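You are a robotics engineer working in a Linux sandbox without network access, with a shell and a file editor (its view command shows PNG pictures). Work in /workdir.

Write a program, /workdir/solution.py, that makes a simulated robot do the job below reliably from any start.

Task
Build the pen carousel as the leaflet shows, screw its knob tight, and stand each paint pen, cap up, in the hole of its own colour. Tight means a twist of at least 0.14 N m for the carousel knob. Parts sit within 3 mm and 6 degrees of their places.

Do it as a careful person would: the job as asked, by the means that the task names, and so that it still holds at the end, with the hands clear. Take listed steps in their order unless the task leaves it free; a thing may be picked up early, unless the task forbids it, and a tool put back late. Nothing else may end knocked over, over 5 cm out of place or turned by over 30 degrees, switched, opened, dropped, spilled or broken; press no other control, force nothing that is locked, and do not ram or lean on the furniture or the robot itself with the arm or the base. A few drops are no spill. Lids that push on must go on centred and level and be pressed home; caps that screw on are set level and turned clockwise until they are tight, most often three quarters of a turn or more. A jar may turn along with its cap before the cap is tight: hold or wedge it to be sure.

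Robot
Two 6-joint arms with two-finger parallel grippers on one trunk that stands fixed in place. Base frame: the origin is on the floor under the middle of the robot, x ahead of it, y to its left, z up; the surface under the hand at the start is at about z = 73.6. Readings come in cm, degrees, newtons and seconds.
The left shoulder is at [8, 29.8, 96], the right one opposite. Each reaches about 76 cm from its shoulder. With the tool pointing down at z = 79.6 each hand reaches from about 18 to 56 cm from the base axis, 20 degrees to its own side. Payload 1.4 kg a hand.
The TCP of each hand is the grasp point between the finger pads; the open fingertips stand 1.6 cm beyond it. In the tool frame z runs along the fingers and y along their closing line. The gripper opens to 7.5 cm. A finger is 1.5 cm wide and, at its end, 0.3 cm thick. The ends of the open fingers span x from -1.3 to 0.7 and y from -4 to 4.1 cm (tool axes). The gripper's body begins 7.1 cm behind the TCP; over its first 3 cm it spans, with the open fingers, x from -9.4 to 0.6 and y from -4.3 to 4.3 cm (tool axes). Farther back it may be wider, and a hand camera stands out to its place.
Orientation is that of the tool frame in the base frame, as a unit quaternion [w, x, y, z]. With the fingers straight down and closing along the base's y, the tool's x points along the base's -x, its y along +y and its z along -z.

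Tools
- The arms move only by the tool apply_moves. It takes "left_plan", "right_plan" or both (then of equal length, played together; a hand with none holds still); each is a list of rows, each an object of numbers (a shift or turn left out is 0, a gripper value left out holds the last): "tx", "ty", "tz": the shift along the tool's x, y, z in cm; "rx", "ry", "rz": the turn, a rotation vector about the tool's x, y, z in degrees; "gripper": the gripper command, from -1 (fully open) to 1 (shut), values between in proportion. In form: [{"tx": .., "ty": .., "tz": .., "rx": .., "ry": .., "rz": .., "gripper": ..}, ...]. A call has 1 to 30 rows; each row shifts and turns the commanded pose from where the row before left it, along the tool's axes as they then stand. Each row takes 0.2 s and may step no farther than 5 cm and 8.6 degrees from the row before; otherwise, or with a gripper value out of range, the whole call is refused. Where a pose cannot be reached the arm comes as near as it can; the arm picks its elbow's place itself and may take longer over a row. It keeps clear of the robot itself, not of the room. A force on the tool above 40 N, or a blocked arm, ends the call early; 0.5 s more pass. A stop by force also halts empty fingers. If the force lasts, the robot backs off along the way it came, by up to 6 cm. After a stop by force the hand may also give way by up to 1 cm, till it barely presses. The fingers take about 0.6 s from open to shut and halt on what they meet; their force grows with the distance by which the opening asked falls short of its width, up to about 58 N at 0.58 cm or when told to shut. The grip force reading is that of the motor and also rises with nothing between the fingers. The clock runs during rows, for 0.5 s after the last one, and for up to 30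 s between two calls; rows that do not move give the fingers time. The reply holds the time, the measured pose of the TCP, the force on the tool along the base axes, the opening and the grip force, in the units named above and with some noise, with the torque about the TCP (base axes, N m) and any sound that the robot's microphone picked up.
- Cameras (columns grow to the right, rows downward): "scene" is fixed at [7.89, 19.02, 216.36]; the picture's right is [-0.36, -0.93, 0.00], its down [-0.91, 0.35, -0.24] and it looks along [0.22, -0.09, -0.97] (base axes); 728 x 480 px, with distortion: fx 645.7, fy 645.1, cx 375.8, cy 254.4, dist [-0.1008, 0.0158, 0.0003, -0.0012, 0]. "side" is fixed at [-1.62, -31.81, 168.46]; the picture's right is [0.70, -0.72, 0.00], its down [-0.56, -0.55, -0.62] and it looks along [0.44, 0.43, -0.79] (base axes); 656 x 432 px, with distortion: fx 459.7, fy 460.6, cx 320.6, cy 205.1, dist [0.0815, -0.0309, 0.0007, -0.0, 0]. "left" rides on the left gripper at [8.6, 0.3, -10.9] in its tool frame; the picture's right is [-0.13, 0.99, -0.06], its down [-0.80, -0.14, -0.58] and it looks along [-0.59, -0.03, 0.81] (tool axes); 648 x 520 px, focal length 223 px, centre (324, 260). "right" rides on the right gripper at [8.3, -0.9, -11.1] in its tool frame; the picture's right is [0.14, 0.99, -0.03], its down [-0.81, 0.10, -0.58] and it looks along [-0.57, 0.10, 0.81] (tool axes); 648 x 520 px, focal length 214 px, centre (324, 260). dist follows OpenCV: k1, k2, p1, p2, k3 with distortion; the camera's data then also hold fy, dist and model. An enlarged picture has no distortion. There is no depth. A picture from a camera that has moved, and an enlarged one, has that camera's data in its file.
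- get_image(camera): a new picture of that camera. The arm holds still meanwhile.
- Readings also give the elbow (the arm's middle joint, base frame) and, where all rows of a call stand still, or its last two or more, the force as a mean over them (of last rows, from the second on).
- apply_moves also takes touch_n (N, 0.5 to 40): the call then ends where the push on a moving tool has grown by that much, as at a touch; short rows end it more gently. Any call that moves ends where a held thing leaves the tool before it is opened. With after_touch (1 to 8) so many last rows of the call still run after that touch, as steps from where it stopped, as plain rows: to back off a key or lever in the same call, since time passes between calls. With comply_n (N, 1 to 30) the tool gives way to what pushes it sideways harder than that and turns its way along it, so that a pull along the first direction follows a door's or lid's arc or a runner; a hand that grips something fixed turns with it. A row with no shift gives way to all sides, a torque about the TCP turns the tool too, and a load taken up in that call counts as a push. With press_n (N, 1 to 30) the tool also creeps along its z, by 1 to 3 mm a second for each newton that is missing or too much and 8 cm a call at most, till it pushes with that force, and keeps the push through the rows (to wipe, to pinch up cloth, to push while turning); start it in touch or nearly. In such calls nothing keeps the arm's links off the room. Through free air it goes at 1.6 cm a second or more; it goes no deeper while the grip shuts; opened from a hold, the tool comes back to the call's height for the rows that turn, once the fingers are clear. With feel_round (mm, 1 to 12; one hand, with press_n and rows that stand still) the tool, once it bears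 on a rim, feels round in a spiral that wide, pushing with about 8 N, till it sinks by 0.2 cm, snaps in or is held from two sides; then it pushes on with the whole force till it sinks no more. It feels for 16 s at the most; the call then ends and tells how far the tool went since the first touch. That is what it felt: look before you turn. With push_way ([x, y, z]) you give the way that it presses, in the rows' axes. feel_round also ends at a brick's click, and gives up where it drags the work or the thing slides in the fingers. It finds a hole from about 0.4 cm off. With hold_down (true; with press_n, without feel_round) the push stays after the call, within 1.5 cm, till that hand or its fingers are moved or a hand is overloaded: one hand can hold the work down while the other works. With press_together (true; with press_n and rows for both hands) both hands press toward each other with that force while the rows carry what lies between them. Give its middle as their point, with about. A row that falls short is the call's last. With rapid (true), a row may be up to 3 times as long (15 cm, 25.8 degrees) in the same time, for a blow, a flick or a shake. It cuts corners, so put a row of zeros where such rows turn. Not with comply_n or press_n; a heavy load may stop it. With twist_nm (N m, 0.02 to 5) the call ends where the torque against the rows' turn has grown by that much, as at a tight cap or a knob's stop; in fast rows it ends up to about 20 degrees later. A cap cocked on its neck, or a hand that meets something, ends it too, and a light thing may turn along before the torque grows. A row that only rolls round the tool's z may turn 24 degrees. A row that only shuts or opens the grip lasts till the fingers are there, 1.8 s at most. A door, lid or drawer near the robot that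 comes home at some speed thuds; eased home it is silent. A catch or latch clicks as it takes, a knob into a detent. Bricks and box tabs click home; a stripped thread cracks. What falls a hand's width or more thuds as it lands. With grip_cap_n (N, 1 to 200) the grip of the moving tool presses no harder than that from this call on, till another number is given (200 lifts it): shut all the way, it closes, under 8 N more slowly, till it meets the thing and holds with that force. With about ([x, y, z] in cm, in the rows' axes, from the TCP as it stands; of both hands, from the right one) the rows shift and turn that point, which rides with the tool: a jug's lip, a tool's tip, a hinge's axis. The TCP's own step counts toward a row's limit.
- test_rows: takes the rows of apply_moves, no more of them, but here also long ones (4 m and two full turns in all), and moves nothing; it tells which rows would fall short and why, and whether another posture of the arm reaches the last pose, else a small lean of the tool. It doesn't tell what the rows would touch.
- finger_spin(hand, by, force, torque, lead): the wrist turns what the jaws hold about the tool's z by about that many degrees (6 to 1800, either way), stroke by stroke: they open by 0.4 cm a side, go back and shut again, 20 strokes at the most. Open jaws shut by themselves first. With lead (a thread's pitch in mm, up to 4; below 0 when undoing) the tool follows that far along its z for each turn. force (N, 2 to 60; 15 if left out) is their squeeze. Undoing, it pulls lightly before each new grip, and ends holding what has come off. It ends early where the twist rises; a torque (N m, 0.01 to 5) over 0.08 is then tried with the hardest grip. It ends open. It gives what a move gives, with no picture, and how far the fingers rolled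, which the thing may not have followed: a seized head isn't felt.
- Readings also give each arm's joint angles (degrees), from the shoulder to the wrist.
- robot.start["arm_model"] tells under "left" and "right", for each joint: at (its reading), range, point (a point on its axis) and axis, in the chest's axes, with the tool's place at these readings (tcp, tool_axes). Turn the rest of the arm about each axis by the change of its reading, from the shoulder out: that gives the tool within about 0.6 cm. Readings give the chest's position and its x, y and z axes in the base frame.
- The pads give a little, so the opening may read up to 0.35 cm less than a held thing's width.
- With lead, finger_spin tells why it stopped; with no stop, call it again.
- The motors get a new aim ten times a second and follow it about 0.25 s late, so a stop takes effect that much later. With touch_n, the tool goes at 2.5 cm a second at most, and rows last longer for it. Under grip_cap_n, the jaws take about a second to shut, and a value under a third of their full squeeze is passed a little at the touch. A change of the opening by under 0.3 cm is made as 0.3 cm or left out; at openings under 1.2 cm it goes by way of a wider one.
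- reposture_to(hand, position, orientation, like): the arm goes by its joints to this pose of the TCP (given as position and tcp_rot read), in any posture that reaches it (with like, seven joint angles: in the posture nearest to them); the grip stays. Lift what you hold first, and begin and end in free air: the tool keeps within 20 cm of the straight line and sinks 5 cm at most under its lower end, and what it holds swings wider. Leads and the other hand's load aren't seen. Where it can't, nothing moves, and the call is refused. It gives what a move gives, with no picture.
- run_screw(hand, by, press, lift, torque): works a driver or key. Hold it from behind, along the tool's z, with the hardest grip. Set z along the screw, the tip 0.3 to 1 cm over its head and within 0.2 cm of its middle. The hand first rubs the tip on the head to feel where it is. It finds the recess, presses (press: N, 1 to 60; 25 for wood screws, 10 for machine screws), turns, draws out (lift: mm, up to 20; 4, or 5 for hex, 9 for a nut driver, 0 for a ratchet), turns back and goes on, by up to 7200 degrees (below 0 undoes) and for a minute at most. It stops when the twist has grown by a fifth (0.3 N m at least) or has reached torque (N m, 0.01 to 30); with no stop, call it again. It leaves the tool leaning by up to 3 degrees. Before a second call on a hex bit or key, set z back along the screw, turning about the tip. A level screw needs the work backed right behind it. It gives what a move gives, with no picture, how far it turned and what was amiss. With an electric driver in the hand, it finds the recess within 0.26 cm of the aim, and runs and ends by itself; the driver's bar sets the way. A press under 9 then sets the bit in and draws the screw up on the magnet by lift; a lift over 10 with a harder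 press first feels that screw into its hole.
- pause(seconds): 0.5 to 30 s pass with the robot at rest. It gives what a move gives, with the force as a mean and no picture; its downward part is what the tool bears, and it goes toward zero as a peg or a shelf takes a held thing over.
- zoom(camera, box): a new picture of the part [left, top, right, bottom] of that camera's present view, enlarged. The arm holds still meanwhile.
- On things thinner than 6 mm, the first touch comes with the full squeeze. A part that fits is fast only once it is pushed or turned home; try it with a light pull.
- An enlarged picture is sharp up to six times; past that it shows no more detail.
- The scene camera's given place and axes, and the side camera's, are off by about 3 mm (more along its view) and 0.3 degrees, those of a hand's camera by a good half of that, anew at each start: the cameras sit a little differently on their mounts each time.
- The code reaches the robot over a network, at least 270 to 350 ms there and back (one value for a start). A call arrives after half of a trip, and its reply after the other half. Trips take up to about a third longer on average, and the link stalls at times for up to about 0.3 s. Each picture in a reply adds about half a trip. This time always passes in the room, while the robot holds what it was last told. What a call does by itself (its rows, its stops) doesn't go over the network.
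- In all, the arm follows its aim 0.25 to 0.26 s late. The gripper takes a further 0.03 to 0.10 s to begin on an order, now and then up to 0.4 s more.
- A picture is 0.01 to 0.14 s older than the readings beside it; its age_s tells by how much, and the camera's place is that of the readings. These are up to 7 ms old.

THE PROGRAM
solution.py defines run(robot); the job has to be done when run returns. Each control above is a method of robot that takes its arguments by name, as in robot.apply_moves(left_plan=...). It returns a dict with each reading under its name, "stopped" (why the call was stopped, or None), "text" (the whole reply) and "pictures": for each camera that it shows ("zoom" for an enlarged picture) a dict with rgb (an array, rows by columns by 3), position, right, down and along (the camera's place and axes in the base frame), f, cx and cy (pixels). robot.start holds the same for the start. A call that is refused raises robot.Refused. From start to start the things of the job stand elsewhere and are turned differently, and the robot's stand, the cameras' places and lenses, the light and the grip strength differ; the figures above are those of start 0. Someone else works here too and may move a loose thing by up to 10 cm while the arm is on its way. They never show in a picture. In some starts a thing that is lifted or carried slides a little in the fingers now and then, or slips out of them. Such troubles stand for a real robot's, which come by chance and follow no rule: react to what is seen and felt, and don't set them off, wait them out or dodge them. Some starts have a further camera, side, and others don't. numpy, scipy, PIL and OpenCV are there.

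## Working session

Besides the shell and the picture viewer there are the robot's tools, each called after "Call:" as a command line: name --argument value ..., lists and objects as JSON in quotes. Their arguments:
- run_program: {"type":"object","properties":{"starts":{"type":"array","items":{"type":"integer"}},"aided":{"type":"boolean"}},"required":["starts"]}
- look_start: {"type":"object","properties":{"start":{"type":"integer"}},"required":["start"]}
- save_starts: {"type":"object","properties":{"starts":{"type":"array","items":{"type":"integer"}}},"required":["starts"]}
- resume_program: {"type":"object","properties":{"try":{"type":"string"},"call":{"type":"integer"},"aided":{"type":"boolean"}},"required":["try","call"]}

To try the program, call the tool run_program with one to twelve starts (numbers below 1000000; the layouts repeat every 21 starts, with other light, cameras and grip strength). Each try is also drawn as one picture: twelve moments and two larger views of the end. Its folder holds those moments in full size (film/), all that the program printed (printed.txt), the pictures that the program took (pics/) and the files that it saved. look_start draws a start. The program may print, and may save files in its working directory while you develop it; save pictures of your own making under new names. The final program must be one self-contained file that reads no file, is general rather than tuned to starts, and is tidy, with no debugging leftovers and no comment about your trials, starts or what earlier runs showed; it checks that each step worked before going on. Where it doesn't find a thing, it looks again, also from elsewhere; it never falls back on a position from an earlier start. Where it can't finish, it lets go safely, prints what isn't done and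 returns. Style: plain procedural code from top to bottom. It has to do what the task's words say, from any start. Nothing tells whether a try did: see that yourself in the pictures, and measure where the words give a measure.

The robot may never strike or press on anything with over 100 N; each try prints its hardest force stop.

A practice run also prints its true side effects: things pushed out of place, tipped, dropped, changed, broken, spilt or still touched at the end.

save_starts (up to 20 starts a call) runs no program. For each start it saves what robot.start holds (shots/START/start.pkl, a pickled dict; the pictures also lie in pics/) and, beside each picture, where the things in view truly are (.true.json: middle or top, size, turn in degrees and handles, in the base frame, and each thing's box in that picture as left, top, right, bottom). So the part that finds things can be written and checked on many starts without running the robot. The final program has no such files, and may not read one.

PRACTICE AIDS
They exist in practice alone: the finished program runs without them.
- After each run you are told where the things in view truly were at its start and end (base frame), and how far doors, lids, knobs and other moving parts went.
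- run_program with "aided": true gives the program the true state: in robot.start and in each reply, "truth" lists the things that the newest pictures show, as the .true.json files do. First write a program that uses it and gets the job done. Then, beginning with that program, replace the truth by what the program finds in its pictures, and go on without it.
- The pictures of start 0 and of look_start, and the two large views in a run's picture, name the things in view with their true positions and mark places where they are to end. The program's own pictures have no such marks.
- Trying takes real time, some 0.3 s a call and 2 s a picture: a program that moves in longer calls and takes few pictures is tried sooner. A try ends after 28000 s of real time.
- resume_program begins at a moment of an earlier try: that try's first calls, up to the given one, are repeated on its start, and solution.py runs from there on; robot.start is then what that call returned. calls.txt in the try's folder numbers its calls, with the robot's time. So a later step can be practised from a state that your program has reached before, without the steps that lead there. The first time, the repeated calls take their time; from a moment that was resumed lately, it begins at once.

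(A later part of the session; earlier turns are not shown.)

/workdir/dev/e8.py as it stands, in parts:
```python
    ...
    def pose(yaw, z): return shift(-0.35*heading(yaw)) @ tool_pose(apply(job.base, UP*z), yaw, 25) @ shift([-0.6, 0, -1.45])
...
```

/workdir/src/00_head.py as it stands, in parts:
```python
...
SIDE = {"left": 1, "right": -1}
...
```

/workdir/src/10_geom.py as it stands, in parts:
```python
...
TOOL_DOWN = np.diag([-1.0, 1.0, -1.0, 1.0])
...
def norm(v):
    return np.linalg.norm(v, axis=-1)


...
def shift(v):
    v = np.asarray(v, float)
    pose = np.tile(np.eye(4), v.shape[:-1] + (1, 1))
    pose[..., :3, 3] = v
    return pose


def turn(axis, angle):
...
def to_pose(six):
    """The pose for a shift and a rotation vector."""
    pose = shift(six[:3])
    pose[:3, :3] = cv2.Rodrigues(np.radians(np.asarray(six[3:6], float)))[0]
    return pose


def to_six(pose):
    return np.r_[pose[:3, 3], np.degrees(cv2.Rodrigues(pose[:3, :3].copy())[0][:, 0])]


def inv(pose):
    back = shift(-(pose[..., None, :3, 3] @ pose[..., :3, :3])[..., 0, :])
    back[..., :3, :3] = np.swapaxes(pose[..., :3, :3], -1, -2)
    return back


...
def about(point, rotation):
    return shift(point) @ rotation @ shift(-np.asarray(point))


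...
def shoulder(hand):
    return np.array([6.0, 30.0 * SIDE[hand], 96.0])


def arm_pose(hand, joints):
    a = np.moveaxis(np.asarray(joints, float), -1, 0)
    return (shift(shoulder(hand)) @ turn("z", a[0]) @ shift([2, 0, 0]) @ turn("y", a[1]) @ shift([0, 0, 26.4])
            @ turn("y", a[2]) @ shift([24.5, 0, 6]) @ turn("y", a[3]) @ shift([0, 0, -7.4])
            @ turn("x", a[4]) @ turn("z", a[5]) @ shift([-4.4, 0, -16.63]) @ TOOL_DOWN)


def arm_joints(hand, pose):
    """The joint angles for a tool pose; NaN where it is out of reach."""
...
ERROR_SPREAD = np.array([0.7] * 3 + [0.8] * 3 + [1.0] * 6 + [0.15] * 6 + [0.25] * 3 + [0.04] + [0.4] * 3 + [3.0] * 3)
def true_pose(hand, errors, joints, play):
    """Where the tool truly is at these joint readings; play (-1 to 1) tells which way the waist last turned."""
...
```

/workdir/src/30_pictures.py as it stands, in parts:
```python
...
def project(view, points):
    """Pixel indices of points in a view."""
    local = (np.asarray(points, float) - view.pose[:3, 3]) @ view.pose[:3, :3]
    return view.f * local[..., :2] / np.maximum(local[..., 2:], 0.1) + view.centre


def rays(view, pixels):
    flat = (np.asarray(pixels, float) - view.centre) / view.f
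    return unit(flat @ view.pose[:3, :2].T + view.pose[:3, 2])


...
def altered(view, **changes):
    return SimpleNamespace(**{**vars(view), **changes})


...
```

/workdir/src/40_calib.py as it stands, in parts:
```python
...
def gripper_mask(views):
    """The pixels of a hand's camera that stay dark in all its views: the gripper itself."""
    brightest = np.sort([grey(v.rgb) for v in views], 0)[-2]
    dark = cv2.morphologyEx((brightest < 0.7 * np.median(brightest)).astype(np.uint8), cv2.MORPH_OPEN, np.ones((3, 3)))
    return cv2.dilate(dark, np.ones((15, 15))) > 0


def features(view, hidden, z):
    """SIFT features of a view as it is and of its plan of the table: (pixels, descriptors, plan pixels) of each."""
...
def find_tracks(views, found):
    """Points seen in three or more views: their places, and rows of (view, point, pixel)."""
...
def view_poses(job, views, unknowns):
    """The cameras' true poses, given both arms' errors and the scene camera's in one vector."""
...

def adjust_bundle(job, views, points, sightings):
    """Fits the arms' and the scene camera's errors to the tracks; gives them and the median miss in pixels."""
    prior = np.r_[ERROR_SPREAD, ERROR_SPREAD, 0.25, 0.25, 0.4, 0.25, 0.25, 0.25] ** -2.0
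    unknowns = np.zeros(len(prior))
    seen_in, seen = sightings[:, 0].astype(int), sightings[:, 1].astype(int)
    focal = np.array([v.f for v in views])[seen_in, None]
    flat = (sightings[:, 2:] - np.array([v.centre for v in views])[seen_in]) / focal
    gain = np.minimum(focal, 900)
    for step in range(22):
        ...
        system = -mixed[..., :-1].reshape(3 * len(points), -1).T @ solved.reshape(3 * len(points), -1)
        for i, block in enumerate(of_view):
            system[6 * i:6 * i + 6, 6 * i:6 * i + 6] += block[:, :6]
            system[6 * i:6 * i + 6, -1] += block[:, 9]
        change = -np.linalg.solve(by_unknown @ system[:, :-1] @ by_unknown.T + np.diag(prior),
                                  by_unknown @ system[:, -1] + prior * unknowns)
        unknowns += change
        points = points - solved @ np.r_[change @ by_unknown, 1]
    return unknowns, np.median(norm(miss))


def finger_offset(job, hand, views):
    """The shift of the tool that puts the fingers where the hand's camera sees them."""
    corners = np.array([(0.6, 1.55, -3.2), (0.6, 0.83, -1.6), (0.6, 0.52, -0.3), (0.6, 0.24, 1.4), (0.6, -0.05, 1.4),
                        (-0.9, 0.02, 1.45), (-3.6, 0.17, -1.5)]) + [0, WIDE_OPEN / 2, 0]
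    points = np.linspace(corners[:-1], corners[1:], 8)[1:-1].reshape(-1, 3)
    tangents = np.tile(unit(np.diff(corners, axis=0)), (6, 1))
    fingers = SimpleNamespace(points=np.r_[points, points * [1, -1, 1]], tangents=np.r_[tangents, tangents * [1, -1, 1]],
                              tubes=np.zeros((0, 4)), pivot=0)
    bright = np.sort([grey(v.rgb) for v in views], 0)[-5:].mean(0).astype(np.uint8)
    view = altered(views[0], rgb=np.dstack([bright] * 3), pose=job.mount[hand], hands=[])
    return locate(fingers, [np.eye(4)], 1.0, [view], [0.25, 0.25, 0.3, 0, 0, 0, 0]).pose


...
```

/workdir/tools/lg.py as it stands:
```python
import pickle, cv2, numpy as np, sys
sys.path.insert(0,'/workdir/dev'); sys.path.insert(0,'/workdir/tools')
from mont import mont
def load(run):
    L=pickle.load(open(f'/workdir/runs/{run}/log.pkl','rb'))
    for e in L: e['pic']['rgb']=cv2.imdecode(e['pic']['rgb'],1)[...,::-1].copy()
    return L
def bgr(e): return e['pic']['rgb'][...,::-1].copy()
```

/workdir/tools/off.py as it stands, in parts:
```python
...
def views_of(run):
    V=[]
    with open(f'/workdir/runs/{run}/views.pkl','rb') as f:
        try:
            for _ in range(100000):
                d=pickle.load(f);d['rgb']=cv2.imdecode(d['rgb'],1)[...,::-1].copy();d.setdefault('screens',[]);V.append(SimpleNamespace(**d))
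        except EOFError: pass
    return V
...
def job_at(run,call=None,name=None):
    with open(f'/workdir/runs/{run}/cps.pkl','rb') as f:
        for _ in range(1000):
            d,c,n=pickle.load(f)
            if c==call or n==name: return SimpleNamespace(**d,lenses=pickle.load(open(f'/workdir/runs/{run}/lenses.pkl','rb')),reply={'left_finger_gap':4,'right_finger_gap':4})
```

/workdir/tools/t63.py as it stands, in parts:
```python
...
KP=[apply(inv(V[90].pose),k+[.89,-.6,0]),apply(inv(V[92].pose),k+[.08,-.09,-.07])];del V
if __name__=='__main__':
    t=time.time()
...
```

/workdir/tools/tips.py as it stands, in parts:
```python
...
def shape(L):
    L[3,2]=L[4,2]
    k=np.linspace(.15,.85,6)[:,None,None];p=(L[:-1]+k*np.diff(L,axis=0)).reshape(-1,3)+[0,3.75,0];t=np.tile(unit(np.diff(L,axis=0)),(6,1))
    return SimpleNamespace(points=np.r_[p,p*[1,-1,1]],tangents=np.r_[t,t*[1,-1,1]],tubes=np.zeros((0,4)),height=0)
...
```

Call:
run_program --starts '[67,73,81]' --aided true

```text
start 67: the program ran to its end; ended at 577 s after 226 calls; force stops 0; side effects: none; picture: runs/025_start67/film.png
truly, at the start (base frame, cm): thrust bearing middle [36.6, 22.9, 74.8], turned -53.0 degrees; pen tray middle [54.7, 25.5, 75.3], turned -120.0 degrees; short spacer middle [45.0, 20.6, 75.0], turned -33.0 degrees; colour wheel middle [54.4, -4.2, 75.6], turned 3.0 degrees; long spacer middle [37.0, -6.7, 75.5], turned -110.0 degrees; nib dish middle [44.0, 35.5, 75.0], turned -172.0 degrees; brass collar middle [38.6, 4.6, 74.8], turned -86.0 degrees; red paint pen middle [53.2, 41.6, 81.0], turned 4.0 degrees; orange paint pen middle [54.2, -19.1, 81.0], turned -123.0 degrees; yellow paint pen middle [53.4, 46.2, 81.0], turned -30.0 degrees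; green paint pen middle [58.0, -21.6, 81.0], turned 143.0 degrees; teal paint pen middle [55.5, -25.5, 81.0], turned 101.0 degrees; blue paint pen middle [48.7, 46.4, 81.0], turned 30.0 degrees; purple paint pen middle [51.6, -22.9, 81.0], turned 55.0 degrees; pink paint pen middle [57.8, 41.5, 81.0], turned -116.0 degrees; brown paint pen middle [47.7, -20.4, 81.0], turned 35.0 degrees
truly, at the end (base frame, cm): thrust bearing middle [36.6, 22.9, 74.8], turned -53.0 degrees; pen tray middle [54.7, 25.5, 75.3], turned -120.0 degrees; short spacer middle [45.0, 20.6, 75.0], turned -33.0 degrees; colour wheel middle [54.4, -4.2, 75.6], turned 3.0 degrees; long spacer middle [37.0, -6.7, 75.5], turned -110.0 degrees; nib dish middle [44.0, 35.5, 75.0], turned -172.0 degrees; brass collar middle [38.6, 4.6, 74.8], turned -86.0 degrees; red paint pen middle [53.2, 41.6, 81.0], turned 4.0 degrees; orange paint pen middle [54.2, -19.1, 81.0], turned -123.0 degrees; yellow paint pen middle [53.4, 46.2, 81.0], turned -30.0 degrees; green paint pen middle [58.0, -21.6, 81.0], turned 143.0 degrees; teal paint pen middle [55.5, -25.5, 81.0], turned 101.0 degrees; blue paint pen middle [48.7, 46.4, 81.0], turned 30.0 degrees; purple paint pen middle [51.6, -22.9, 81.0], turned 55.0 degrees; pink paint pen middle [57.8, 41.5, 81.0], turned -116.0 degrees; brown paint pen middle [47.7, -20.4, 81.0], turned 35.0 degrees
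Not done: experiment

start 73: the program ran to its end; ended at 607 s after 233 calls; force stops 0; side effects: none; picture: runs/025_start73/film.png
truly, at the start (base frame, cm): thrust bearing middle [36.2, 18.3, 75.8], turned 111.0 degrees; pen tray middle [46.5, -4.6, 76.3], turned -1.0 degrees; short spacer middle [29.6, -10.5, 76.0], turned 106.0 degrees; colour wheel middle [53.1, 27.3, 76.6], turned 133.0 degrees; long spacer middle [37.2, 24.7, 76.5], turned 29.0 degrees; nib dish middle [27.0, 6.6, 76.0], turned -124.0 degrees; brass collar middle [34.0, 8.1, 75.8], turned -23.0 degrees; red paint pen middle [43.0, -18.0, 82.1], turned -161.0 degrees; orange paint pen middle [48.2, -22.2, 82.1], turned 74.0 degrees; yellow paint pen middle [52.4, -17.0, 82.1], turned -79.0 degrees; green paint pen middle [47.6, 47.1, 82.1], turned -93.0 degrees; teal paint pen middle [53.6, 44.0, 82.1], turned -62.0 degrees; blue paint pen middle [56.6, 50.0, 82.1], turned 43.0 degrees; purple paint pen middle [43.5, -22.7, 82.1], turned 130.0 degrees; pink paint pen middle [58.1, 45.5, 82.1], turned 156.0 degrees; brown paint pen middle [52.1, 48.5, 82.1], turned -143.0 degrees
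truly, at the end (base frame, cm): thrust bearing middle [36.2, 18.3, 75.8], turned 111.0 degrees; pen tray middle [46.5, -4.6, 76.3], turned -1.0 degrees; short spacer middle [29.6, -10.5, 76.0], turned 106.0 degrees; colour wheel middle [53.1, 27.3, 76.6], turned 133.0 degrees; long spacer middle [37.2, 24.7, 76.5], turned 29.0 degrees; nib dish middle [27.0, 6.6, 76.0], turned -124.0 degrees; brass collar middle [34.0, 8.1, 75.8], turned -23.0 degrees; red paint pen middle [43.0, -18.0, 82.1], turned -161.0 degrees; orange paint pen middle [48.2, -22.2, 82.1], turned 74.0 degrees; yellow paint pen middle [52.4, -17.0, 82.1], turned -79.0 degrees; green paint pen middle [47.6, 47.1, 82.1], turned -93.0 degrees; teal paint pen middle [53.6, 44.0, 82.1], turned -62.0 degrees; blue paint pen middle [56.6, 50.0, 82.1], turned 43.0 degrees; purple paint pen middle [43.5, -22.7, 82.1], turned 130.0 degrees; pink paint pen middle [58.1, 45.5, 82.1], turned 156.0 degrees; brown paint pen middle [52.1, 48.5, 82.1], turned -143.0 degrees
Not done: experiment

start 81: the program ran to its end; ended at 604 s after 232 calls; force stops 0; side effects: none; picture: runs/025_start81/film.png
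truly, at the start (base frame, cm): thrust bearing middle [37.2, -4.5, 75.6], turned -36.0 degrees; pen tray middle [52.0, -21.5, 76.1], turned 37.0 degrees; short spacer middle [39.5, -9.7, 75.8], turned 117.0 degrees; colour wheel middle [52.0, 10.2, 76.4], turned -80.0 degrees; long spacer middle [41.0, 2.3, 76.3], turned 84.0 degrees; nib dish middle [29.9, 1.8, 75.3], turned 51.0 degrees; brass collar middle [38.4, -40.2, 75.6], turned -12.0 degrees; red paint pen middle [50.5, -38.9, 82.0], turned -16.0 degrees; orange paint pen middle [56.2, 29.9, 82.0], turned 119.0 degrees; yellow paint pen middle [57.5, 25.2, 82.0], turned 118.0 degrees; green paint pen middle [47.1, -35.5, 82.0], turned -134.0 degrees; teal paint pen middle [48.2, 22.7, 82.0], turned -132.0 degrees; blue paint pen middle [52.8, 23.9, 82.0], turned -20.0 degrees; purple paint pen middle [47.1, -42.3, 82.0], turned -156.0 degrees; pink paint pen middle [43.7, -38.9, 82.0], turned 56.0 degrees; brown paint pen middle [50.5, -45.7, 82.0], turned 174.0 degrees
truly, at the end (base frame, cm): thrust bearing middle [37.2, -4.5, 75.6], turned -36.0 degrees; pen tray middle [52.0, -21.5, 76.1], turned 37.0 degrees; short spacer middle [39.5, -9.7, 75.8], turned 117.0 degrees; colour wheel middle [52.0, 10.2, 76.4], turned -80.0 degrees; long spacer middle [41.0, 2.3, 76.3], turned 84.0 degrees; nib dish middle [29.9, 1.8, 75.3], turned 51.0 degrees; brass collar middle [38.4, -40.2, 75.6], turned -12.0 degrees; red paint pen middle [50.5, -38.9, 82.0], turned -16.0 degrees; orange paint pen middle [56.2, 29.9, 82.0], turned 119.0 degrees; yellow paint pen middle [57.5, 25.2, 82.0], turned 118.0 degrees; green paint pen middle [47.1, -35.5, 82.0], turned -134.0 degrees; teal paint pen middle [48.2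, 22.7, 82.0], turned -132.0 degrees; blue paint pen middle [52.8, 23.9, 82.0], turned -20.0 degrees; purple paint pen middle [47.1, -42.3, 82.0], turned -156.0 degrees; pink paint pen middle [43.7, -38.9, 82.0], turned 56.0 degrees; brown paint pen middle [50.5, -45.7, 82.0], turned 174.0 degrees
Not done: experiment
```

```bash
cd /workdir/tools && export OPENBLAS_NUM_THREADS=1 && cat > t65.py <<'E'
from off import *
import os,re
for r in sys.argv[1:]:
    job=job_at(r,name='survey');V=views_of(r)
    for i,v in enumerate(V):
        v.index=i
        v.pose=job.true_mount['scene'] if v.camera=='scene' else true_pose(v.camera,job.errors[v.camera],v.joints,v.play)@job.true_mount[v.camera]
    above=[v for v in V[1:] if v.camera=='scene'];plain=[v for v in V if v.camera in SIDE and abs(v.f-job.lenses[v.camera]['f'])<1]
    views=above+plain
    own={h:[v for v in views if v.camera==h][:12] for h in SIDE};masks={h:gripper_mask(own[h]) for h in SIDE}
    found=[features(v,masks.get(v.camera,np.zeros(v.rgb.shape[:2],bool)),job.mat_z) for v in views]
    tracks=find_tracks(views,found)
    pickle.dump((job,[altered(v,rgb=None,truth=None) for v in views],tracks),open(f'/workdir/runs/{r}/tracks.pkl','wb'));print(r,len(views),len(tracks[0]),np.bincount(tracks[1][:,0].astype(int)),flush=True)
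E
(timeout 560 python t65.py 025_start67 025_start81 > a.txt 2>&1 &  timeout 560 python t65.py 025_start73 > b.txt 2>&1; wait); cat a.txt b.txt
```

```text
025_start67 105 2423 [ 52  64  58  28 128 215 160  37 214 127  19 114 107 207 139 202 261 169 291 176 129 141 210 172 176 239 114 210 255 197 141 126 128  52 284 138 178 256 194  17 218  83  35 122 230 162 133 207 179
 175  68 266 280 143 152 238  74  85 175 152 144 137 190 140 233 229 205  47 144  34 222 123 308 126 221 127 161 132 109 114 166 167 154 128 249 154  85 105 192 206 173 185 271 230 216 165 136 162
 127 137 290 132 176  70 279]
025_start81 105 2663 [  9  48  63  71  53 189 237  95 289 143 148 141 210 215 148 189 234 224 186 129 166 156 141 102 172 187 100 171 196 188 180 119 185  62 148 129 242 136 330  42 141  35 271 111 186 231 139 254 292
  37 144 150 234 226 269 159 327  96  52 146 310 144 174  49 350 127 167 277 347 211  94 149  64  44 146 109 199 232 132 186 283 187  61 153 178  79 371 214 140  91  19 208  79 222  83  86  70  79
 104 240 102 164 128 130 229]
025_start73 105 2703 [ 15  33  31   1  87 210 188  77 286 154  60 182 147 254 122 207 256 204 187 158 145  94 144 130 134 172 159 162 261 166 167 121 135 109 270 124 150 175 117  75 286 222 219 129 181 119 259 220 223
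 218 306  77 209  79 315 200 195 128 231 253 108 242 217 213 261 174  98 224 333 283 116 223 313 174 415 145 395 150  57 277 201  45  51  69 309  34  52  76  65 190 169  84 138 146 372  52  72  41
 315 226  50 104 183  68 186]
```

```bash
cd /workdir/tools && export OPENBLAS_NUM_THREADS=1 && cat > t66.py <<'E'
import off
from off import *
import inspect
src=open('/workdir/src/40_calib.py').read();src=src[src.index('def adjust_bundle'):src.index('def finger_offset')].replace('return unknowns, np.median(norm(miss))','return unknowns, norm(miss), points')
exec(src,vars(off))
D={r:pickle.load(open(f'/workdir/runs/025_start{r}/tracks.pkl','rb')) for r in ('67','73','81')}
old_true=off.true_pose;OLD=ERROR_SPREAD.copy()
def rich(hand,e,joints,play):
    joints=np.asarray(joints,float)
    upper, fore, wrist = np.radians(np.moveaxis(np.cumsum(joints[..., 1:4], -1), -1, 0))
    on_wrist = -12 * np.sin(wrist)
    on_elbow = on_wrist + 34 * np.cos(fore) + 8 * np.sin(fore)
    load = np.stack([on_elbow / 50 + np.sin(upper), on_elbow / 50, on_wrist / 12], -1)
    bent = joints * (1 + e[12:18] / 50) + e[6:12] + e[40:46]*((joints-[0,15,0,-40,0,0])/50)**2
    bent[..., 1:4] += (e[18:21] + [0.3, 0.1, 0.3]) * load
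    bent[..., 0] -= (e[21] + 0.1) * play
    a=np.moveaxis(bent,-1,0);l=e[28:40]
    P=(shift(shoulder(hand)) @ turn("z", a[0]) @ shift([2+l[0], l[1], 0]) @ turn("y", a[1]) @ shift([0, 0, 26.4+l[2]])
            @ turn("y", a[2]) @ shift([24.5+l[3], 0, 6]) @ turn("y", a[3]) @ shift([l[4], 0, -7.4+l[5]])
            @ turn("x", a[4]) @ shift([0,l[6],0])@ turn("z", a[5]) @ shift([-4.4, 0, -16.63]) @ TOOL_DOWN)
    return about(shoulder(hand), to_pose(e[:6])) @ P @ to_pose(e[22:28])
def go(label,f,S,show=True):
    off.true_pose=f;off.ERROR_SPREAD=np.array(S,float)
    for r,(job,views,tracks) in D.items():
        u,miss,pts=off.adjust_bundle(job,views,*tracks)
        per=np.array([np.median(miss[tracks[1][:,0]==i]) for i in range(9,len(views))])
        print(label,r,'miss %.3f'%np.median(miss),'worst views',np.sort(per)[-5:])
        if show:
            for e in u[:-6].reshape(2,-1): print('   base',e[:6],'off',e[6:12],'gain',e[12:18],'sag',e[18:22],'\n      tool',e[22:28],'more',e[28:])
if __name__=='__main__':
    go('old',old_true,OLD)
    S=np.r_[[.7]*3,[.8]*3,[3]*6,[.5]*6,[.5]*3,.04,[.4]*3,[3]*3,[.7]*7,[1e-3]*5,[.3]*6]
    go('rich',rich,S)
E
python t66.py
```

```text
old 67 miss 0.514 worst views [2.41 3.65 3.73 4.03 5.27]
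   base [ 1.86  0.26 -0.86  0.43 -0.38 -0.31] off [-0.48  0.78 -0.51  5.69  1.44 -0.33] gain [-0.04  0.42  0.06  0.1  -0.35 -0.05] sag [-0.53 -0.13  0.57  0.  ] 
      tool [ 0.03  0.28  0.16 -0.14 -0.02  1.77] more []
   base [-0.74  0.16 -0.13  0.16 -0.8   0.05] off [ 0.08  0.43  0.51 -1.88 -0.73 -0.17] gain [ 0.08  0.11  0.09  0.02 -0.41 -0.03] sag [ 0.06 -0.16  0.24  0.02] 
      tool [-0.11  0.03  0.11 -0.18 -0.05  1.36] more []
old 73 miss 0.689 worst views [ 3.88  4.8   7.68  8.18 11.7 ]
   base [-2.35 -0.13  0.21  0.22 -0.1   0.12] off [ 0.18 -0.86  1.44 -6.86 -0.47  0.08] gain [ 0.06 -0.25 -0.33 -0.33 -0.35 -0.01] sag [ 0.14 -0.4  -0.2  -0.01] 
      tool [ 0.15  0.   -0.17 -0.15 -0.01 -0.76] more []
   base [ 1.08 -0.18 -0.26 -0.18 -0.78 -0.3 ] off [-0.46  1.46 -0.57  3.78  1.64 -0.31] gain [-0.02  0.19  0.06  0.28 -0.33  0.04] sag [-0.32  0.17  0.48 -0.04] 
      tool [ 0.02  0.23  0.04  0.02 -0.17  1.78] more []
old 81 miss 0.460 worst views [1.05 1.05 1.57 2.21 6.12]
   base [-0.99  0.06  0.08 -0.04 -1.31 -0.02] off [-0.04  0.06 -0.07 -3.39 -1.39  0.04] gain [-0.04  0.18 -0.04 -0.11 -0.49 -0.03] sag [-0.09  0.39  0.08  0.01] 
      tool [ 0.05 -0.06  0.2  -0.08  0.08 -0.05] more []
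   base [-0.09  0.04  0.17  0.11 -1.07  0.02] off [ 0.02  0.16  0.49 -0.71 -1.61 -0.11] gain [ 0.05 -0.11 -0.05  0.13 -0.39 -0.01] sag [0.11 0.22 0.24 0.  ] 
      tool [ 0.06  0.07 -0.26  0.26 -0.14  0.69] more []
rich 67 miss 0.494 worst views [2.39 3.25 3.26 3.62 5.08]
   base [ 2.06  0.14 -0.38  0.45 -0.3  -0.05] off [-0.72  1.16 -1.29  5.58  1.5  -1.46] gain [-0.02  0.85  0.18  0.1  -0.3  -0.03] sag [-0.93  0.84  0.53  0.01] 
      tool [-0.02  0.2   0.08 -0.1   0.03  0.58] more [-0.24  0.01 -0.22 -0.04 -0.03 -0.22 -0.06  0.    0.    0.    0.    0.   -0.09 -0.11  0.19 -0.25  0.07 -0.03]
   base [-0.78  0.2   0.04  0.23 -0.81  0.01] off [ 0.17  0.71  0.32 -1.72 -0.77 -0.77] gain [-0.06  0.32  0.01 -0.15 -0.39 -0.02] sag [-0.26 -0.19  0.32  0.02] 
      tool [-0.16 -0.01  0.07 -0.18 -0.03  0.8 ] more [ 0.11 -0.01 -0.02 -0.15 -0.01 -0.3   0.05  0.    0.    0.    0.    0.    0.06 -0.08 -0.   -0.19  0.02  0.02]
rich 73 miss 0.660 worst views [ 3.65  4.48  6.64  7.84 11.51]
   base [-2.31 -0.18  0.27  0.29 -0.27  0.03] off [ 0.34 -0.54  2.39 -7.4  -0.54  0.35] gain [ 0.03 -0.52 -0.6  -0.41 -0.39 -0.02] sag [ 0.03 -1.12 -0.14 -0.01] 
      tool [ 0.11  0.02 -0.17 -0.15 -0.05 -0.44] more [ 0.06 -0.27  0.08 -0.14  0.01  0.05  0.22  0.    0.    0.    0.    0.    0.02 -0.1  -0.07 -0.02  0.04 -0.  ]
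   base [ 1.14  0.18 -0.21 -0.29 -0.94 -0.06] off [-0.82  1.14 -1.1   4.01  1.75 -1.43] gain [ 0.37  0.16  0.28  0.49 -0.44  0.04] sag [-0.08  0.87  0.33 -0.04] 
      tool [ 0.    0.17  0.08  0.01 -0.16  0.7 ] more [-0.3  -0.3  -0.13 -0.01  0.14  0.11 -0.04  0.    0.    0.    0.    0.   -0.24 -0.13  0.18 -0.29  0.1  -0.01]
rich 81 miss 0.446 worst views [0.99 1.14 1.5  1.99 6.07]
   base [-0.95  0.11 -0.05 -0.01 -1.3  -0.  ] off [-0.01  0.31  0.06 -3.48 -1.41  0.14] gain [-0.03  0.3  -0.16 -0.18 -0.54 -0.03] sag [-0.4   0.32 -0.06  0.01] 
      tool [ 0.06 -0.05  0.25 -0.09  0.11  0.08] more [ 0.07  0.    0.04  0.11 -0.17  0.14 -0.01  0.    0.    0.    0.    0.   -0.03  0.17 -0.09 -0.03  0.09  0.01]
   base [-0.15 -0.01  0.08  0.13 -1.14  0.  ] off [ 0.06  0.38  0.29 -0.67 -1.61 -0.49] gain [-0.09  0.13  0.01  0.28 -0.49 -0.01] sag [-0.11  0.48  0.43  0.  ] 
      tool [ 0.08  0.04 -0.2   0.26 -0.14  0.33] more [ 0.11  0.02 -0.01  0.02  0.02  0.02 -0.01  0.    0.    0.    0.    0.    0.11  0.   -0.06  0.03  0.17  0.02]
```

```bash
cd /workdir/tools && export OPENBLAS_NUM_THREADS=1 && cat > t67.py <<'E'
from t66 import *
from scipy.optimize import least_squares
out={}
for r,(job,views,(pts,S)) in D.items():
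    u,miss,pts=off.adjust_bundle(job,views,pts,S);P=off.view_poses(job,views,u);P0=P.copy()
    vi,pi=S[:,0].astype(int),S[:,1].astype(int)
    for it in range(12):
        for i,v in enumerate(views):
            if v.camera=='scene': v.pose=P[i];continue
            k=vi==i
            f=lambda x:(project(altered(v,pose=P[i]@to_pose(x)),pts[pi[k]])-S[k,2:]).ravel()
            P[i]=P[i]@to_pose(least_squares(f,np.zeros(6),loss='cauchy' if it else 'soft_l1',f_scale=0.5).x);v.pose=P[i]
        w=np.zeros((len(S),3));m=np.zeros(len(S))
        for i,v in enumerate(views): k=vi==i;w[k]=rays(v,S[k,2:]);m[k]=norm(project(v,pts[pi[k]])-S[k,2:])*min(v.f,900)/v.f
        g=(np.minimum([v.f for v in views],900)[vi]/norm(pts[pi]-P[vi,:3,3]))**2/(1+(m/.5)**2)
        M=(np.eye(3)-w[:,:,None]*w[:,None])*g[:,None,None];A=np.zeros((len(pts),3,3));b=np.zeros((len(pts),3))
        np.add.at(A,pi,M);np.add.at(b,pi,(M@P[vi,:3,3:])[...,0]);pts=np.linalg.solve(A+1e-9*np.eye(3),b[...,None])[...,0]
    print(r,np.median(m))
    for h in SIDE:
        out[r,h]=[(v.joints,v.play,v.pose@inv(job.mount[h]),(vi==i).sum()) for i,v in enumerate(views) if v.camera==h]
pickle.dump(out,open('free.pkl','wb'))
np.set_printoptions(precision=1)
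for j,p,T,n in out['73','left']:
    R=arm_pose('left',j);W=turn('z',-j[0])[:3,:3]
    print(j.round(0),'pitch %4.0f'%j[1:4].sum(),'dpos',W@(T-R)[:3,3],'drot',W@to_six(T@inv(R))[3:],n)
E
python t67.py
```

```text
67 0.3238048732800464
73 0.30636635663465095
81 0.29303688401387745
[ 33.   0.  13. -24.  -0.  -1.] pitch  -10 dpos [0.1 1.4 0.4] drot [-0.3 -6.1  1. ] 154
[ 19.   5.   3. -39.  19.  30.] pitch  -30 dpos [-0.5  0.6  1. ] drot [-0.8 -6.2  0.9] 60
[ 16.   5.  18. -58. -19. -24.] pitch  -36 dpos [-0.6  0.9  1.4] drot [-0.5 -5.5  1. ] 182
[  7.  -9.  16. -22. -14. -41.] pitch  -15 dpos [-0.2  0.4  0.6] drot [-0.3 -6.1  1.1] 147
[ -5.   9.   5. -39.   4.  10.] pitch  -25 dpos [-0.4 -0.2  0.9] drot [-0.6 -5.9  1. ] 254
[-12. -12.  26. -20.   2.  22.] pitch   -5 dpos [-0.1 -0.6  0.2] drot [-0.4 -6.1  1.2] 122
[-15. -22.  30. -52. -10. -10.] pitch  -44 dpos [-0.7 -0.6  1.6] drot [-0.8 -5.9  0.7] 207
[-27.  10.   8. -47.  22.  35.] pitch  -29 dpos [-0.2 -1.3  1. ] drot [-0.8 -6.   0.8] 256
[-35.  -1.  17. -37.   0.   0.] pitch  -20 dpos [ 0.2 -1.5  0.7] drot [-0.4 -5.7  1.1] 204
[-18.  -1.  19. -56. -26. -29.] pitch  -38 dpos [-0.6 -0.6  1.4] drot [-0.5 -5.5  0.6] 187
[-12. -26.  39. -34.  29.  53.] pitch  -21 dpos [-0.3 -0.9  0.9] drot [-0.9 -6.4  0.6] 158
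[ 18.   6.   9. -30.  -4. -15.] pitch  -15 dpos [-0.2  0.7  0.5] drot [-0.3 -6.   0.9] 145
[ 10.   9.  15. -38.   5. -99.] pitch  -15 dpos [-0.4  0.4  1. ] drot [-0.5 -6.4  1.2] 109
[-43.  47. -48. -10.   6. -27.] pitch  -11 dpos [ 0.8 -1.3 -0. ] drot [-0.3 -5.6  1. ] 270
[-47.  47. -37. -20.   4.  54.] pitch  -10 dpos [ 0.5 -1.8  0.3] drot [-0.3 -5.5  1.1] 124
[-29.  54. -57. -17. -31.  94.] pitch  -20 dpos [ 0.8 -0.2  0.3] drot [-0.5 -4.7  0.8] 150
[ -6.  -4.  25. -28.  19. -79.] pitch   -7 dpos [-0.4 -0.5  0.4] drot [-0.5 -6.7  0.9] 175
[ -49.   51.  -47.  -11.   12. -103.] pitch   -8 dpos [ 0.7 -1.7  0.5] drot [-0.5 -5.8  1. ] 117
[-35. -13.  40. -64. -38.  86.] pitch  -37 dpos [-1.  -1.6  1.4] drot [-0.6 -5.3  0.5] 75
[-27.  47. -45. -15.  17. -71.] pitch  -13 dpos [ 0.7 -0.7  0.2] drot [-0.5 -5.8  1. ] 286
[-13.  -3.  26. -37. -26.  78.] pitch  -14 dpos [-0.6 -0.6  0.8] drot [-0.3 -5.7  0.7] 222
[-23.  52. -59. -14. -26.  95.] pitch  -20 dpos [1.  0.1 0.3] drot [-0.5 -4.8  1. ] 219
[  9.  -6.  22. -25.  -7. -22.] pitch   -8 dpos [-0.2  0.4  0.3] drot [-0.3 -6.1  0.9] 129
[-36.  54. -58. -11.  -1.  91.] pitch  -15 dpos [ 1.3 -0.6  0.2] drot [-0.5 -5.1  1.2] 181
[-45.  11.   9. -18.  16.  43.] pitch    2 dpos [ 0.5 -2.  -0.1] drot [-0.3 -6.1  1.2] 119
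[-40.  58. -63. -13.  -0. -43.] pitch  -18 dpos [ 1.5 -0.3 -0. ] drot [-0.7 -5.1  1. ] 259
[ -40.  -11.   38.  -31.   42. -104.] pitch   -4 dpos [-0.2 -1.8  0.5] drot [-0.4 -6.8  1. ] 220
[-51.  52. -59. -23.  16. -74.] pitch  -30 dpos [ 0.8 -1.1  0.8] drot [-0.9 -5.4  0.7] 223
[-39.  19.  -7.  -8.  11.   6.] pitch    4 dpos [ 0.4 -1.9 -0.3] drot [-0.2 -6.   1.1] 218
[-46.  42. -38. -22.  17. -81.] pitch  -18 dpos [ 0.3 -1.7  0.7] drot [-0.5 -5.9  1. ] 306
[-45.  26.   6. -53. -21.  75.] pitch  -21 dpos [-0.  -1.9  0.8] drot [-0.3 -5.2  0.8] 77
[-25.  55. -60.  -7.  24. -99.] pitch  -12 dpos [ 1.1 -0.3 -0.1] drot [-0.5 -5.8  1. ] 209
[-30. -18.  37. -32. -13.  31.] pitch  -13 dpos [-0.  -1.3  0.6] drot [-0.5 -5.8  1.1] 79
[ -47.   51.  -49.  -30.   25. -103.] pitch  -28 dpos [ 0.2 -1.5  0.9] drot [-0.7 -5.8  0.8] 315
[-16.   4.   2. -21.   9. -33.] pitch  -16 dpos [-0.2 -0.8  0.6] drot [-0.5 -6.2  0.8] 200
[-26.  45. -44. -20. -33.  77.] pitch  -20 dpos [ 0.3 -0.4  0.3] drot [-0.2 -4.9  0.9] 195
[  2.  -7.  32. -34.  -4.  -4.] pitch  -10 dpos [-0.1  0.   0.3] drot [-0.3 -6.1  0.9] 128
[-50.  64. -66. -24.  19. -90.] pitch  -27 dpos [ 1.  -0.6  0.4] drot [-1.  -5.4  0.8] 231
[ -8.  28.  -8. -26.  -4. -72.] pitch   -6 dpos [-0.1 -0.4  0.4] drot [-0.1 -6.   1. ] 253
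[-50.  51. -51. -10.   8. -91.] pitch  -10 dpos [ 0.8 -1.5  0.4] drot [-0.5 -5.8  1.1] 108
[ 10.  18.   6. -22.  -4.  43.] pitch    2 dpos [-0.2  0.3 -0. ] drot [-0.1 -6.   1. ] 242
[-48.  43. -46. -16.  10. -89.] pitch  -19 dpos [ 0.5 -1.7  0.8] drot [-0.6 -5.7  1. ] 217
[-18.  35. -21. -11.  12. -37.] pitch    3 dpos [-0.2 -0.8 -0.3] drot [-0.2 -6.2  1.1] 213
[-50.  41. -49.  -9.  10. -48.] pitch  -16 dpos [ 0.6 -1.9  0.5] drot [-0.5 -5.8  1. ] 261
[-19.  16.  18. -39. -16.  52.] pitch   -5 dpos [-0.3 -0.8  0.3] drot [-0.1 -5.6  0.9] 174
[ -48.   49.  -47.  -11.   -0. -100.] pitch   -9 dpos [ 0.7 -1.3  0.5] drot [-0.6 -5.8  1.3] 98
[-33.  36. -20. -31.  -5. -92.] pitch  -16 dpos [ 0.1 -1.2  0.9] drot [-0.3 -5.7  0.9] 224
[-23.  44. -43. -10.   0. -29.] pitch   -9 dpos [ 0.8 -0.6 -0.2] drot [-0.3 -5.5  1. ] 333
```

```bash
cd /workdir/tools && export OPENBLAS_NUM_THREADS=1 && cat > t68.py <<'E'
from off import *
from scipy.optimize import least_squares
F=pickle.load(open('free.pkl','rb'))
for key in [('73','left'),('67','left'),('81','left')]:
    h=key[1];J=np.array([f[0] for f in F[key]]);pl=np.array([f[1] for f in F[key]]);T=np.array([f[2] for f in F[key]])
    S=ERROR_SPREAD*2;S[9:12]=4;S[:3]=2
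    def res(x):
        e=x[:28].copy();b=e[:3].copy();e[:3]=0
        P=shift(np.outer(1+x[28:],b))@true_pose(h,e,J,pl)
        return np.array([to_six(inv(p)@t)*[1,1,1,.5,.5,.5] for p,t in zip(P,T)])
    w=np.where(J[:,2]>-15,10,.3)
    x=least_squares(lambda x:np.r_[res(x).ravel()/.1,x[:28]/S,x[28:]*w],np.r_[.1*np.ones(28),np.zeros(len(J))]).x
    print(key,res(x).std(0),x[:28])
    b=x[:3];R=arm_pose(h,J);dq=(arm_joints(h,shift(1e-3*b)@R)-J)*1e3
    for i in np.argsort(J[:,2])[:24]: print(J[i].round(0),'s %.2f'%(1+x[28+i]),dq[i].round(1),'max %.1f'%(abs(dq[i]).max()*(1+x[28+i])))
E
python t68.py
```

```text
('73', 'left') [0.05 0.05 0.05 0.06 0.06 0.05] [-2.58 -0.18  0.64  0.12 -0.01  0.14  0.22  0.03  1.68 -7.65 -0.45  0.17 -0.09  0.15 -0.44 -0.02 -0.33 -0.02 -0.46 -0.08  0.28 -0.01  0.1   0.08 -0.24 -0.16  0.03 -0.62]
[-50.  64. -66. -24.  19. -90.] s 0.49 [ -2.3 -14.7  27.4 -12.    1.    2.1] max 13.5
[-40.  58. -63. -13.  -0. -43.] s 0.40 [ -2.  -14.9  27.3 -12.4   0.6   1.9] max 10.9
[-25.  55. -60.  -7.  24. -99.] s 0.40 [ -1.4 -14.6  26.2 -11.    0.3   1.6] max 10.4
[-23.  52. -59. -14. -26.  95.] s 0.37 [ -1.4 -14.9  26.7 -12.4   0.5   1.4] max 9.8
[-51.  52. -59. -23.  16. -74.] s 0.76 [-2.4 -8.  13.5 -4.8  1.2  2.2] max 10.2
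[-36.  54. -58. -11.  -1.  91.] s 0.49 [ -1.9 -11.7  20.6  -8.9   0.5   1.9] max 10.2
[-29.  54. -57. -17. -31.  94.] s 0.42 [ -1.6 -13.1  23.2 -11.    0.6   1.8] max 9.8
[-50.  51. -51. -10.   8. -91.] s 0.95 [-2.5 -6.5 10.5 -3.6  0.4  2.5] max 10.0
[ -47.   51.  -49.  -30.   25. -103.] s 0.92 [-2.3 -6.4 10.2 -2.8  1.1  2.2] max 9.3
[-50.  41. -49.  -9.  10. -48.] s 1.11 [-2.7 -5.3  7.6 -1.9  0.7  2.6] max 8.4
[-43.  47. -48. -10.   6. -27.] s 0.87 [-2.3 -7.  11.1 -3.8  0.4  2.3] max 9.6
[ -49.   51.  -47.  -11.   12. -103.] s 1.00 [-2.5 -6.   9.4 -2.9  0.3  2.5] max 9.5
[ -48.   49.  -47.  -11.   -0. -100.] s 0.93 [-2.4 -6.4 10.2 -3.7  0.4  2.4] max 9.5
[-48.  43. -46. -16.  10. -89.] s 1.05 [-2.5 -5.6  8.2 -2.2  0.8  2.4] max 8.6
[-27.  47. -45. -15.  17. -71.] s 0.67 [-1.6 -8.3 13.3 -4.6  0.4  1.6] max 9.0
[-26.  45. -44. -20. -33.  77.] s 0.66 [-1.5 -8.9 14.2 -6.3  0.5  1.7] max 9.4
[-23.  44. -43. -10.   0. -29.] s 0.69 [-1.5 -8.3 13.  -4.7  0.2  1.4] max 9.0
[-46.  42. -38. -22.  17. -81.] s 1.04 [-2.4 -5.1  7.1 -1.4  0.7  2.4] max 7.4
[-47.  47. -37. -20.   4.  54.] s 1.05 [-2.4 -5.4  8.1 -2.6  0.4  2.4] max 8.6
[-18.  35. -21. -11.  12. -37.] s 1.00 [-1.3 -6.3  8.6 -2.1 -0.1  1.3] max 8.7
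[-33.  36. -20. -31.  -5. -92.] s 1.00 [-2.  -5.5  7.5 -2.1  0.5  1.9] max 7.5
[ -8.  28.  -8. -26.  -4. -72.] s 0.99 [-0.7 -6.1  7.7 -1.6  0.1  0.7] max 7.6
[-39.  19.  -7.  -8.  11.   6.] s 1.04 [-2.9 -4.1  4.1  0.6 -0.2  2.9] max 4.3
[-16.   4.   2. -21.   9. -33.] s 1.03 [-1.6 -5.1  3.9  1.4  0.4  1.6] max 5.2
('67', 'left') [0.1  0.08 0.06 0.08 0.07 0.07] [ 1.97  0.04 -0.2   0.36 -0.36 -0.15 -0.23  0.42  1.36  3.99  1.4  -1.05  0.01  0.21 -0.2   0.05 -0.44 -0.07 -0.36 -0.02  0.44 -0.04  0.07  0.24  0.12 -0.18  0.    1.33]
[-52.  48. -51. -32.   2.  92.] s 0.82 [ 1.8  5.4 -9.3  3.9 -1.  -1.5] max 7.6
[-43.  49. -50. -38.  -8. -97.] s 0.55 [  1.5   6.7 -11.8   5.3  -1.   -1.2] max 6.5
[-44.  48. -49. -11. -30.  -1.] s 0.70 [  1.7   6.7 -11.7   5.9  -0.4  -1.9] max 8.2
[  9.  43. -44. -10. -10. -98.] s 0.53 [ -0.4   7.5 -12.6   5.    0.1   0.4] max 6.7
[-43.  41. -43. -16.  -8.  32.] s 0.86 [ 1.7  5.3 -8.6  3.5 -0.5 -1.6] max 7.4
[-34.  39. -43. -32.   2. -68.] s 0.83 [ 1.4  5.8 -9.3  3.5 -0.8 -1.1] max 7.7
[-49.  39. -43. -11. -12.   7.] s 0.84 [ 2.   4.7 -7.5  3.2 -0.5 -1.9] max 6.3
[-38.  45. -42. -10.   1.  -8.] s 0.83 [ 1.5  5.6 -9.3  3.7 -0.2 -1.5] max 7.7
[-11.  44. -39. -16.   6. -87.] s 0.68 [  0.5   6.8 -11.3   4.5  -0.1  -0.5] max 7.7
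[-39.  42. -39. -20. -20.  30.] s 0.82 [ 1.6  5.5 -9.   4.  -0.5 -1.6] max 7.3
[-22.  42. -37. -14. -14.  -0.] s 0.77 [  1.    6.2 -10.1   4.2  -0.2  -1. ] max 7.8
[ -4.  44. -35.  -9. -49.  67.] s 0.76 [  0.2   6.5 -10.8   4.5  -0.   -0.3] max 8.2
[-46.  37. -32. -27.   4. -20.] s 0.88 [ 1.8  4.  -6.   1.9 -0.7 -1.7] max 5.3
[-25.  36. -32. -38. -27. 101.] s 0.86 [ 1.1  5.5 -8.5  3.5 -0.6 -1. ] max 7.4
[-31.  38. -31. -41. -32. 100.] s 0.83 [ 1.3  5.2 -8.3  3.7 -0.7 -1.2] max 6.9
[ -6.  35. -31. -22.  18. -75.] s 0.87 [ 0.3  5.8 -8.8  3.  -0.1 -0.3] max 7.7
[-25.  32. -30. -27.  -6. 105.] s 0.91 [ 1.2  5.1 -7.6  2.6 -0.5 -1. ] max 6.9
[-34.  38. -27. -25. -12. -57.] s 0.90 [ 1.5  4.7 -7.3  2.9 -0.4 -1.4] max 6.6
[-28.  36. -26. -33.  15. -66.] s 0.94 [ 1.2  4.7 -7.1  2.1 -0.5 -1.2] max 6.7
[-50.  38. -24. -37.   3.  61.] s 0.93 [ 1.9  3.4 -5.1  1.7 -0.7 -1.8] max 4.8
[-16.  38. -16. -36. -37.  13.] s 0.97 [ 0.7  4.9 -7.7  3.3 -0.2 -0.9] max 7.4
[-26.  27. -15. -42.  21.  34.] s 1.01 [ 1.2  4.2 -5.7  1.1 -0.6 -1.1] max 5.8
[ -8.  23. -13. -36.   4.  10.] s 1.00 [ 0.5  4.7 -6.1  1.4 -0.2 -0.4] max 6.1
[-33.  38.  -4. -46. -25.  49.] s 0.99 [ 1.4  3.8 -6.   2.9 -0.3 -1.6] max 6.0
('81', 'left') [0.05 0.05 0.05 0.05 0.04 0.04] [-1.    0.11  0.47  0.   -1.18 -0.06 -0.1   0.54  0.9  -4.43 -1.35  0.12 -0.11  0.23 -0.17  0.   -0.34 -0.02 -0.38  0.1   0.24  0.01  0.11 -0.04  0.07 -0.03  0.01  0.01]
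[ -28.   60.  -65.  -14.   -8. -103.] s 0.27 [-0.4 -8.3 15.1 -6.9  0.1  0.4] max 4.1
[-48.  60. -61. -12.  46. -55.] s 0.82 [-0.8 -4.2  7.  -2.   0.2  1.1] max 5.7
[-53.  57. -59.  -9.  27. -74.] s 0.97 [-0.8 -3.6  5.7 -1.7  0.2  0.9] max 5.6
[-35.  62. -59. -11.   2.  17.] s 0.49 [-0.5 -5.6  9.8 -4.2  0.1  0.5] max 4.8
[-49.  49. -51. -13.  22. -57.] s 1.09 [-0.8 -2.7  3.9 -0.8  0.2  0.8] max 4.2
[-47.  51. -50. -10.  16. -71.] s 1.09 [-0.8 -2.9  4.3 -1.1  0.1  0.8] max 4.7
[-47.  52. -49. -12.  10. -76.] s 1.10 [-0.8 -3.1  4.5 -1.3  0.1  0.8] max 5.0
[-44.  47. -48. -29.  21.  33.] s 1.12 [-0.7 -2.9  4.  -0.9  0.3  0.7] max 4.5
[ -5.  46. -47. -13.  -9.  93.] s 1.04 [ 0.  -3.8  5.6 -1.8 -0.  -0. ] max 5.8
[-25.  48. -46. -17.  25. -97.] s 1.13 [-0.4 -3.5  5.1 -1.4  0.1  0.4] max 5.7
[-30.  48. -46. -25. -30.  96.] s 1.08 [-0.5 -3.6  5.3 -2.   0.2  0.5] max 5.7
[-25.  41. -43. -14.  -3. 102.] s 1.09 [-0.4 -3.1  4.3 -1.2  0.1  0.4] max 4.6
[-28.  47. -42.  -8.  11. -27.] s 1.11 [-0.4 -3.2  4.6 -1.3  0.   0.5] max 5.2
[  -3.   44.  -40.  -11.   26. -101.] s 0.77 [ 0.1 -3.4  4.8 -1.4 -0.  -0.1] max 3.6
[ -50.   47.  -40.  -17.   12. -101.] s 1.10 [-0.8 -2.4  3.1 -0.5  0.2  0.8] max 3.4
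[-29.  41. -39. -11.  42. -72.] s 1.09 [-0.5 -2.7  3.5 -0.3  0.1  0.6] max 3.8
[-53.  41. -39. -22.   0.   0.] s 1.09 [-0.9 -2.1  2.4 -0.3  0.3  0.8] max 2.6
[ -2.  43. -37. -10. -32.  85.] s 1.09 [ 0.1 -3.2  4.3 -1.1 -0.  -0.1] max 4.7
[-27.  42. -36. -22.  17. -70.] s 1.08 [-0.4 -2.9  3.8 -0.8  0.1  0.4] max 4.1
[  1.  47. -36. -31.   1. -97.] s 1.07 [ 0.2 -3.3  4.7 -1.4 -0.1 -0.1] max 5.0
[-47.  40. -33. -27.  17. -80.] s 1.07 [-0.8 -2.1  2.4 -0.1  0.3  0.8] max 2.6
[-30.  33. -27. -30.   4.  10.] s 1.08 [-0.5 -2.4  2.7 -0.2  0.2  0.5] max 2.9
[ -44.   44.  -26.  -20.    5. -104.] s 1.01 [-0.8 -2.3  2.9 -0.6  0.   0.8] max 3.0
[-39.  32. -24. -48. -24. -26.] s 0.98 [-0.7 -2.3  2.5 -0.5  0.4  0.6] max 2.4
```

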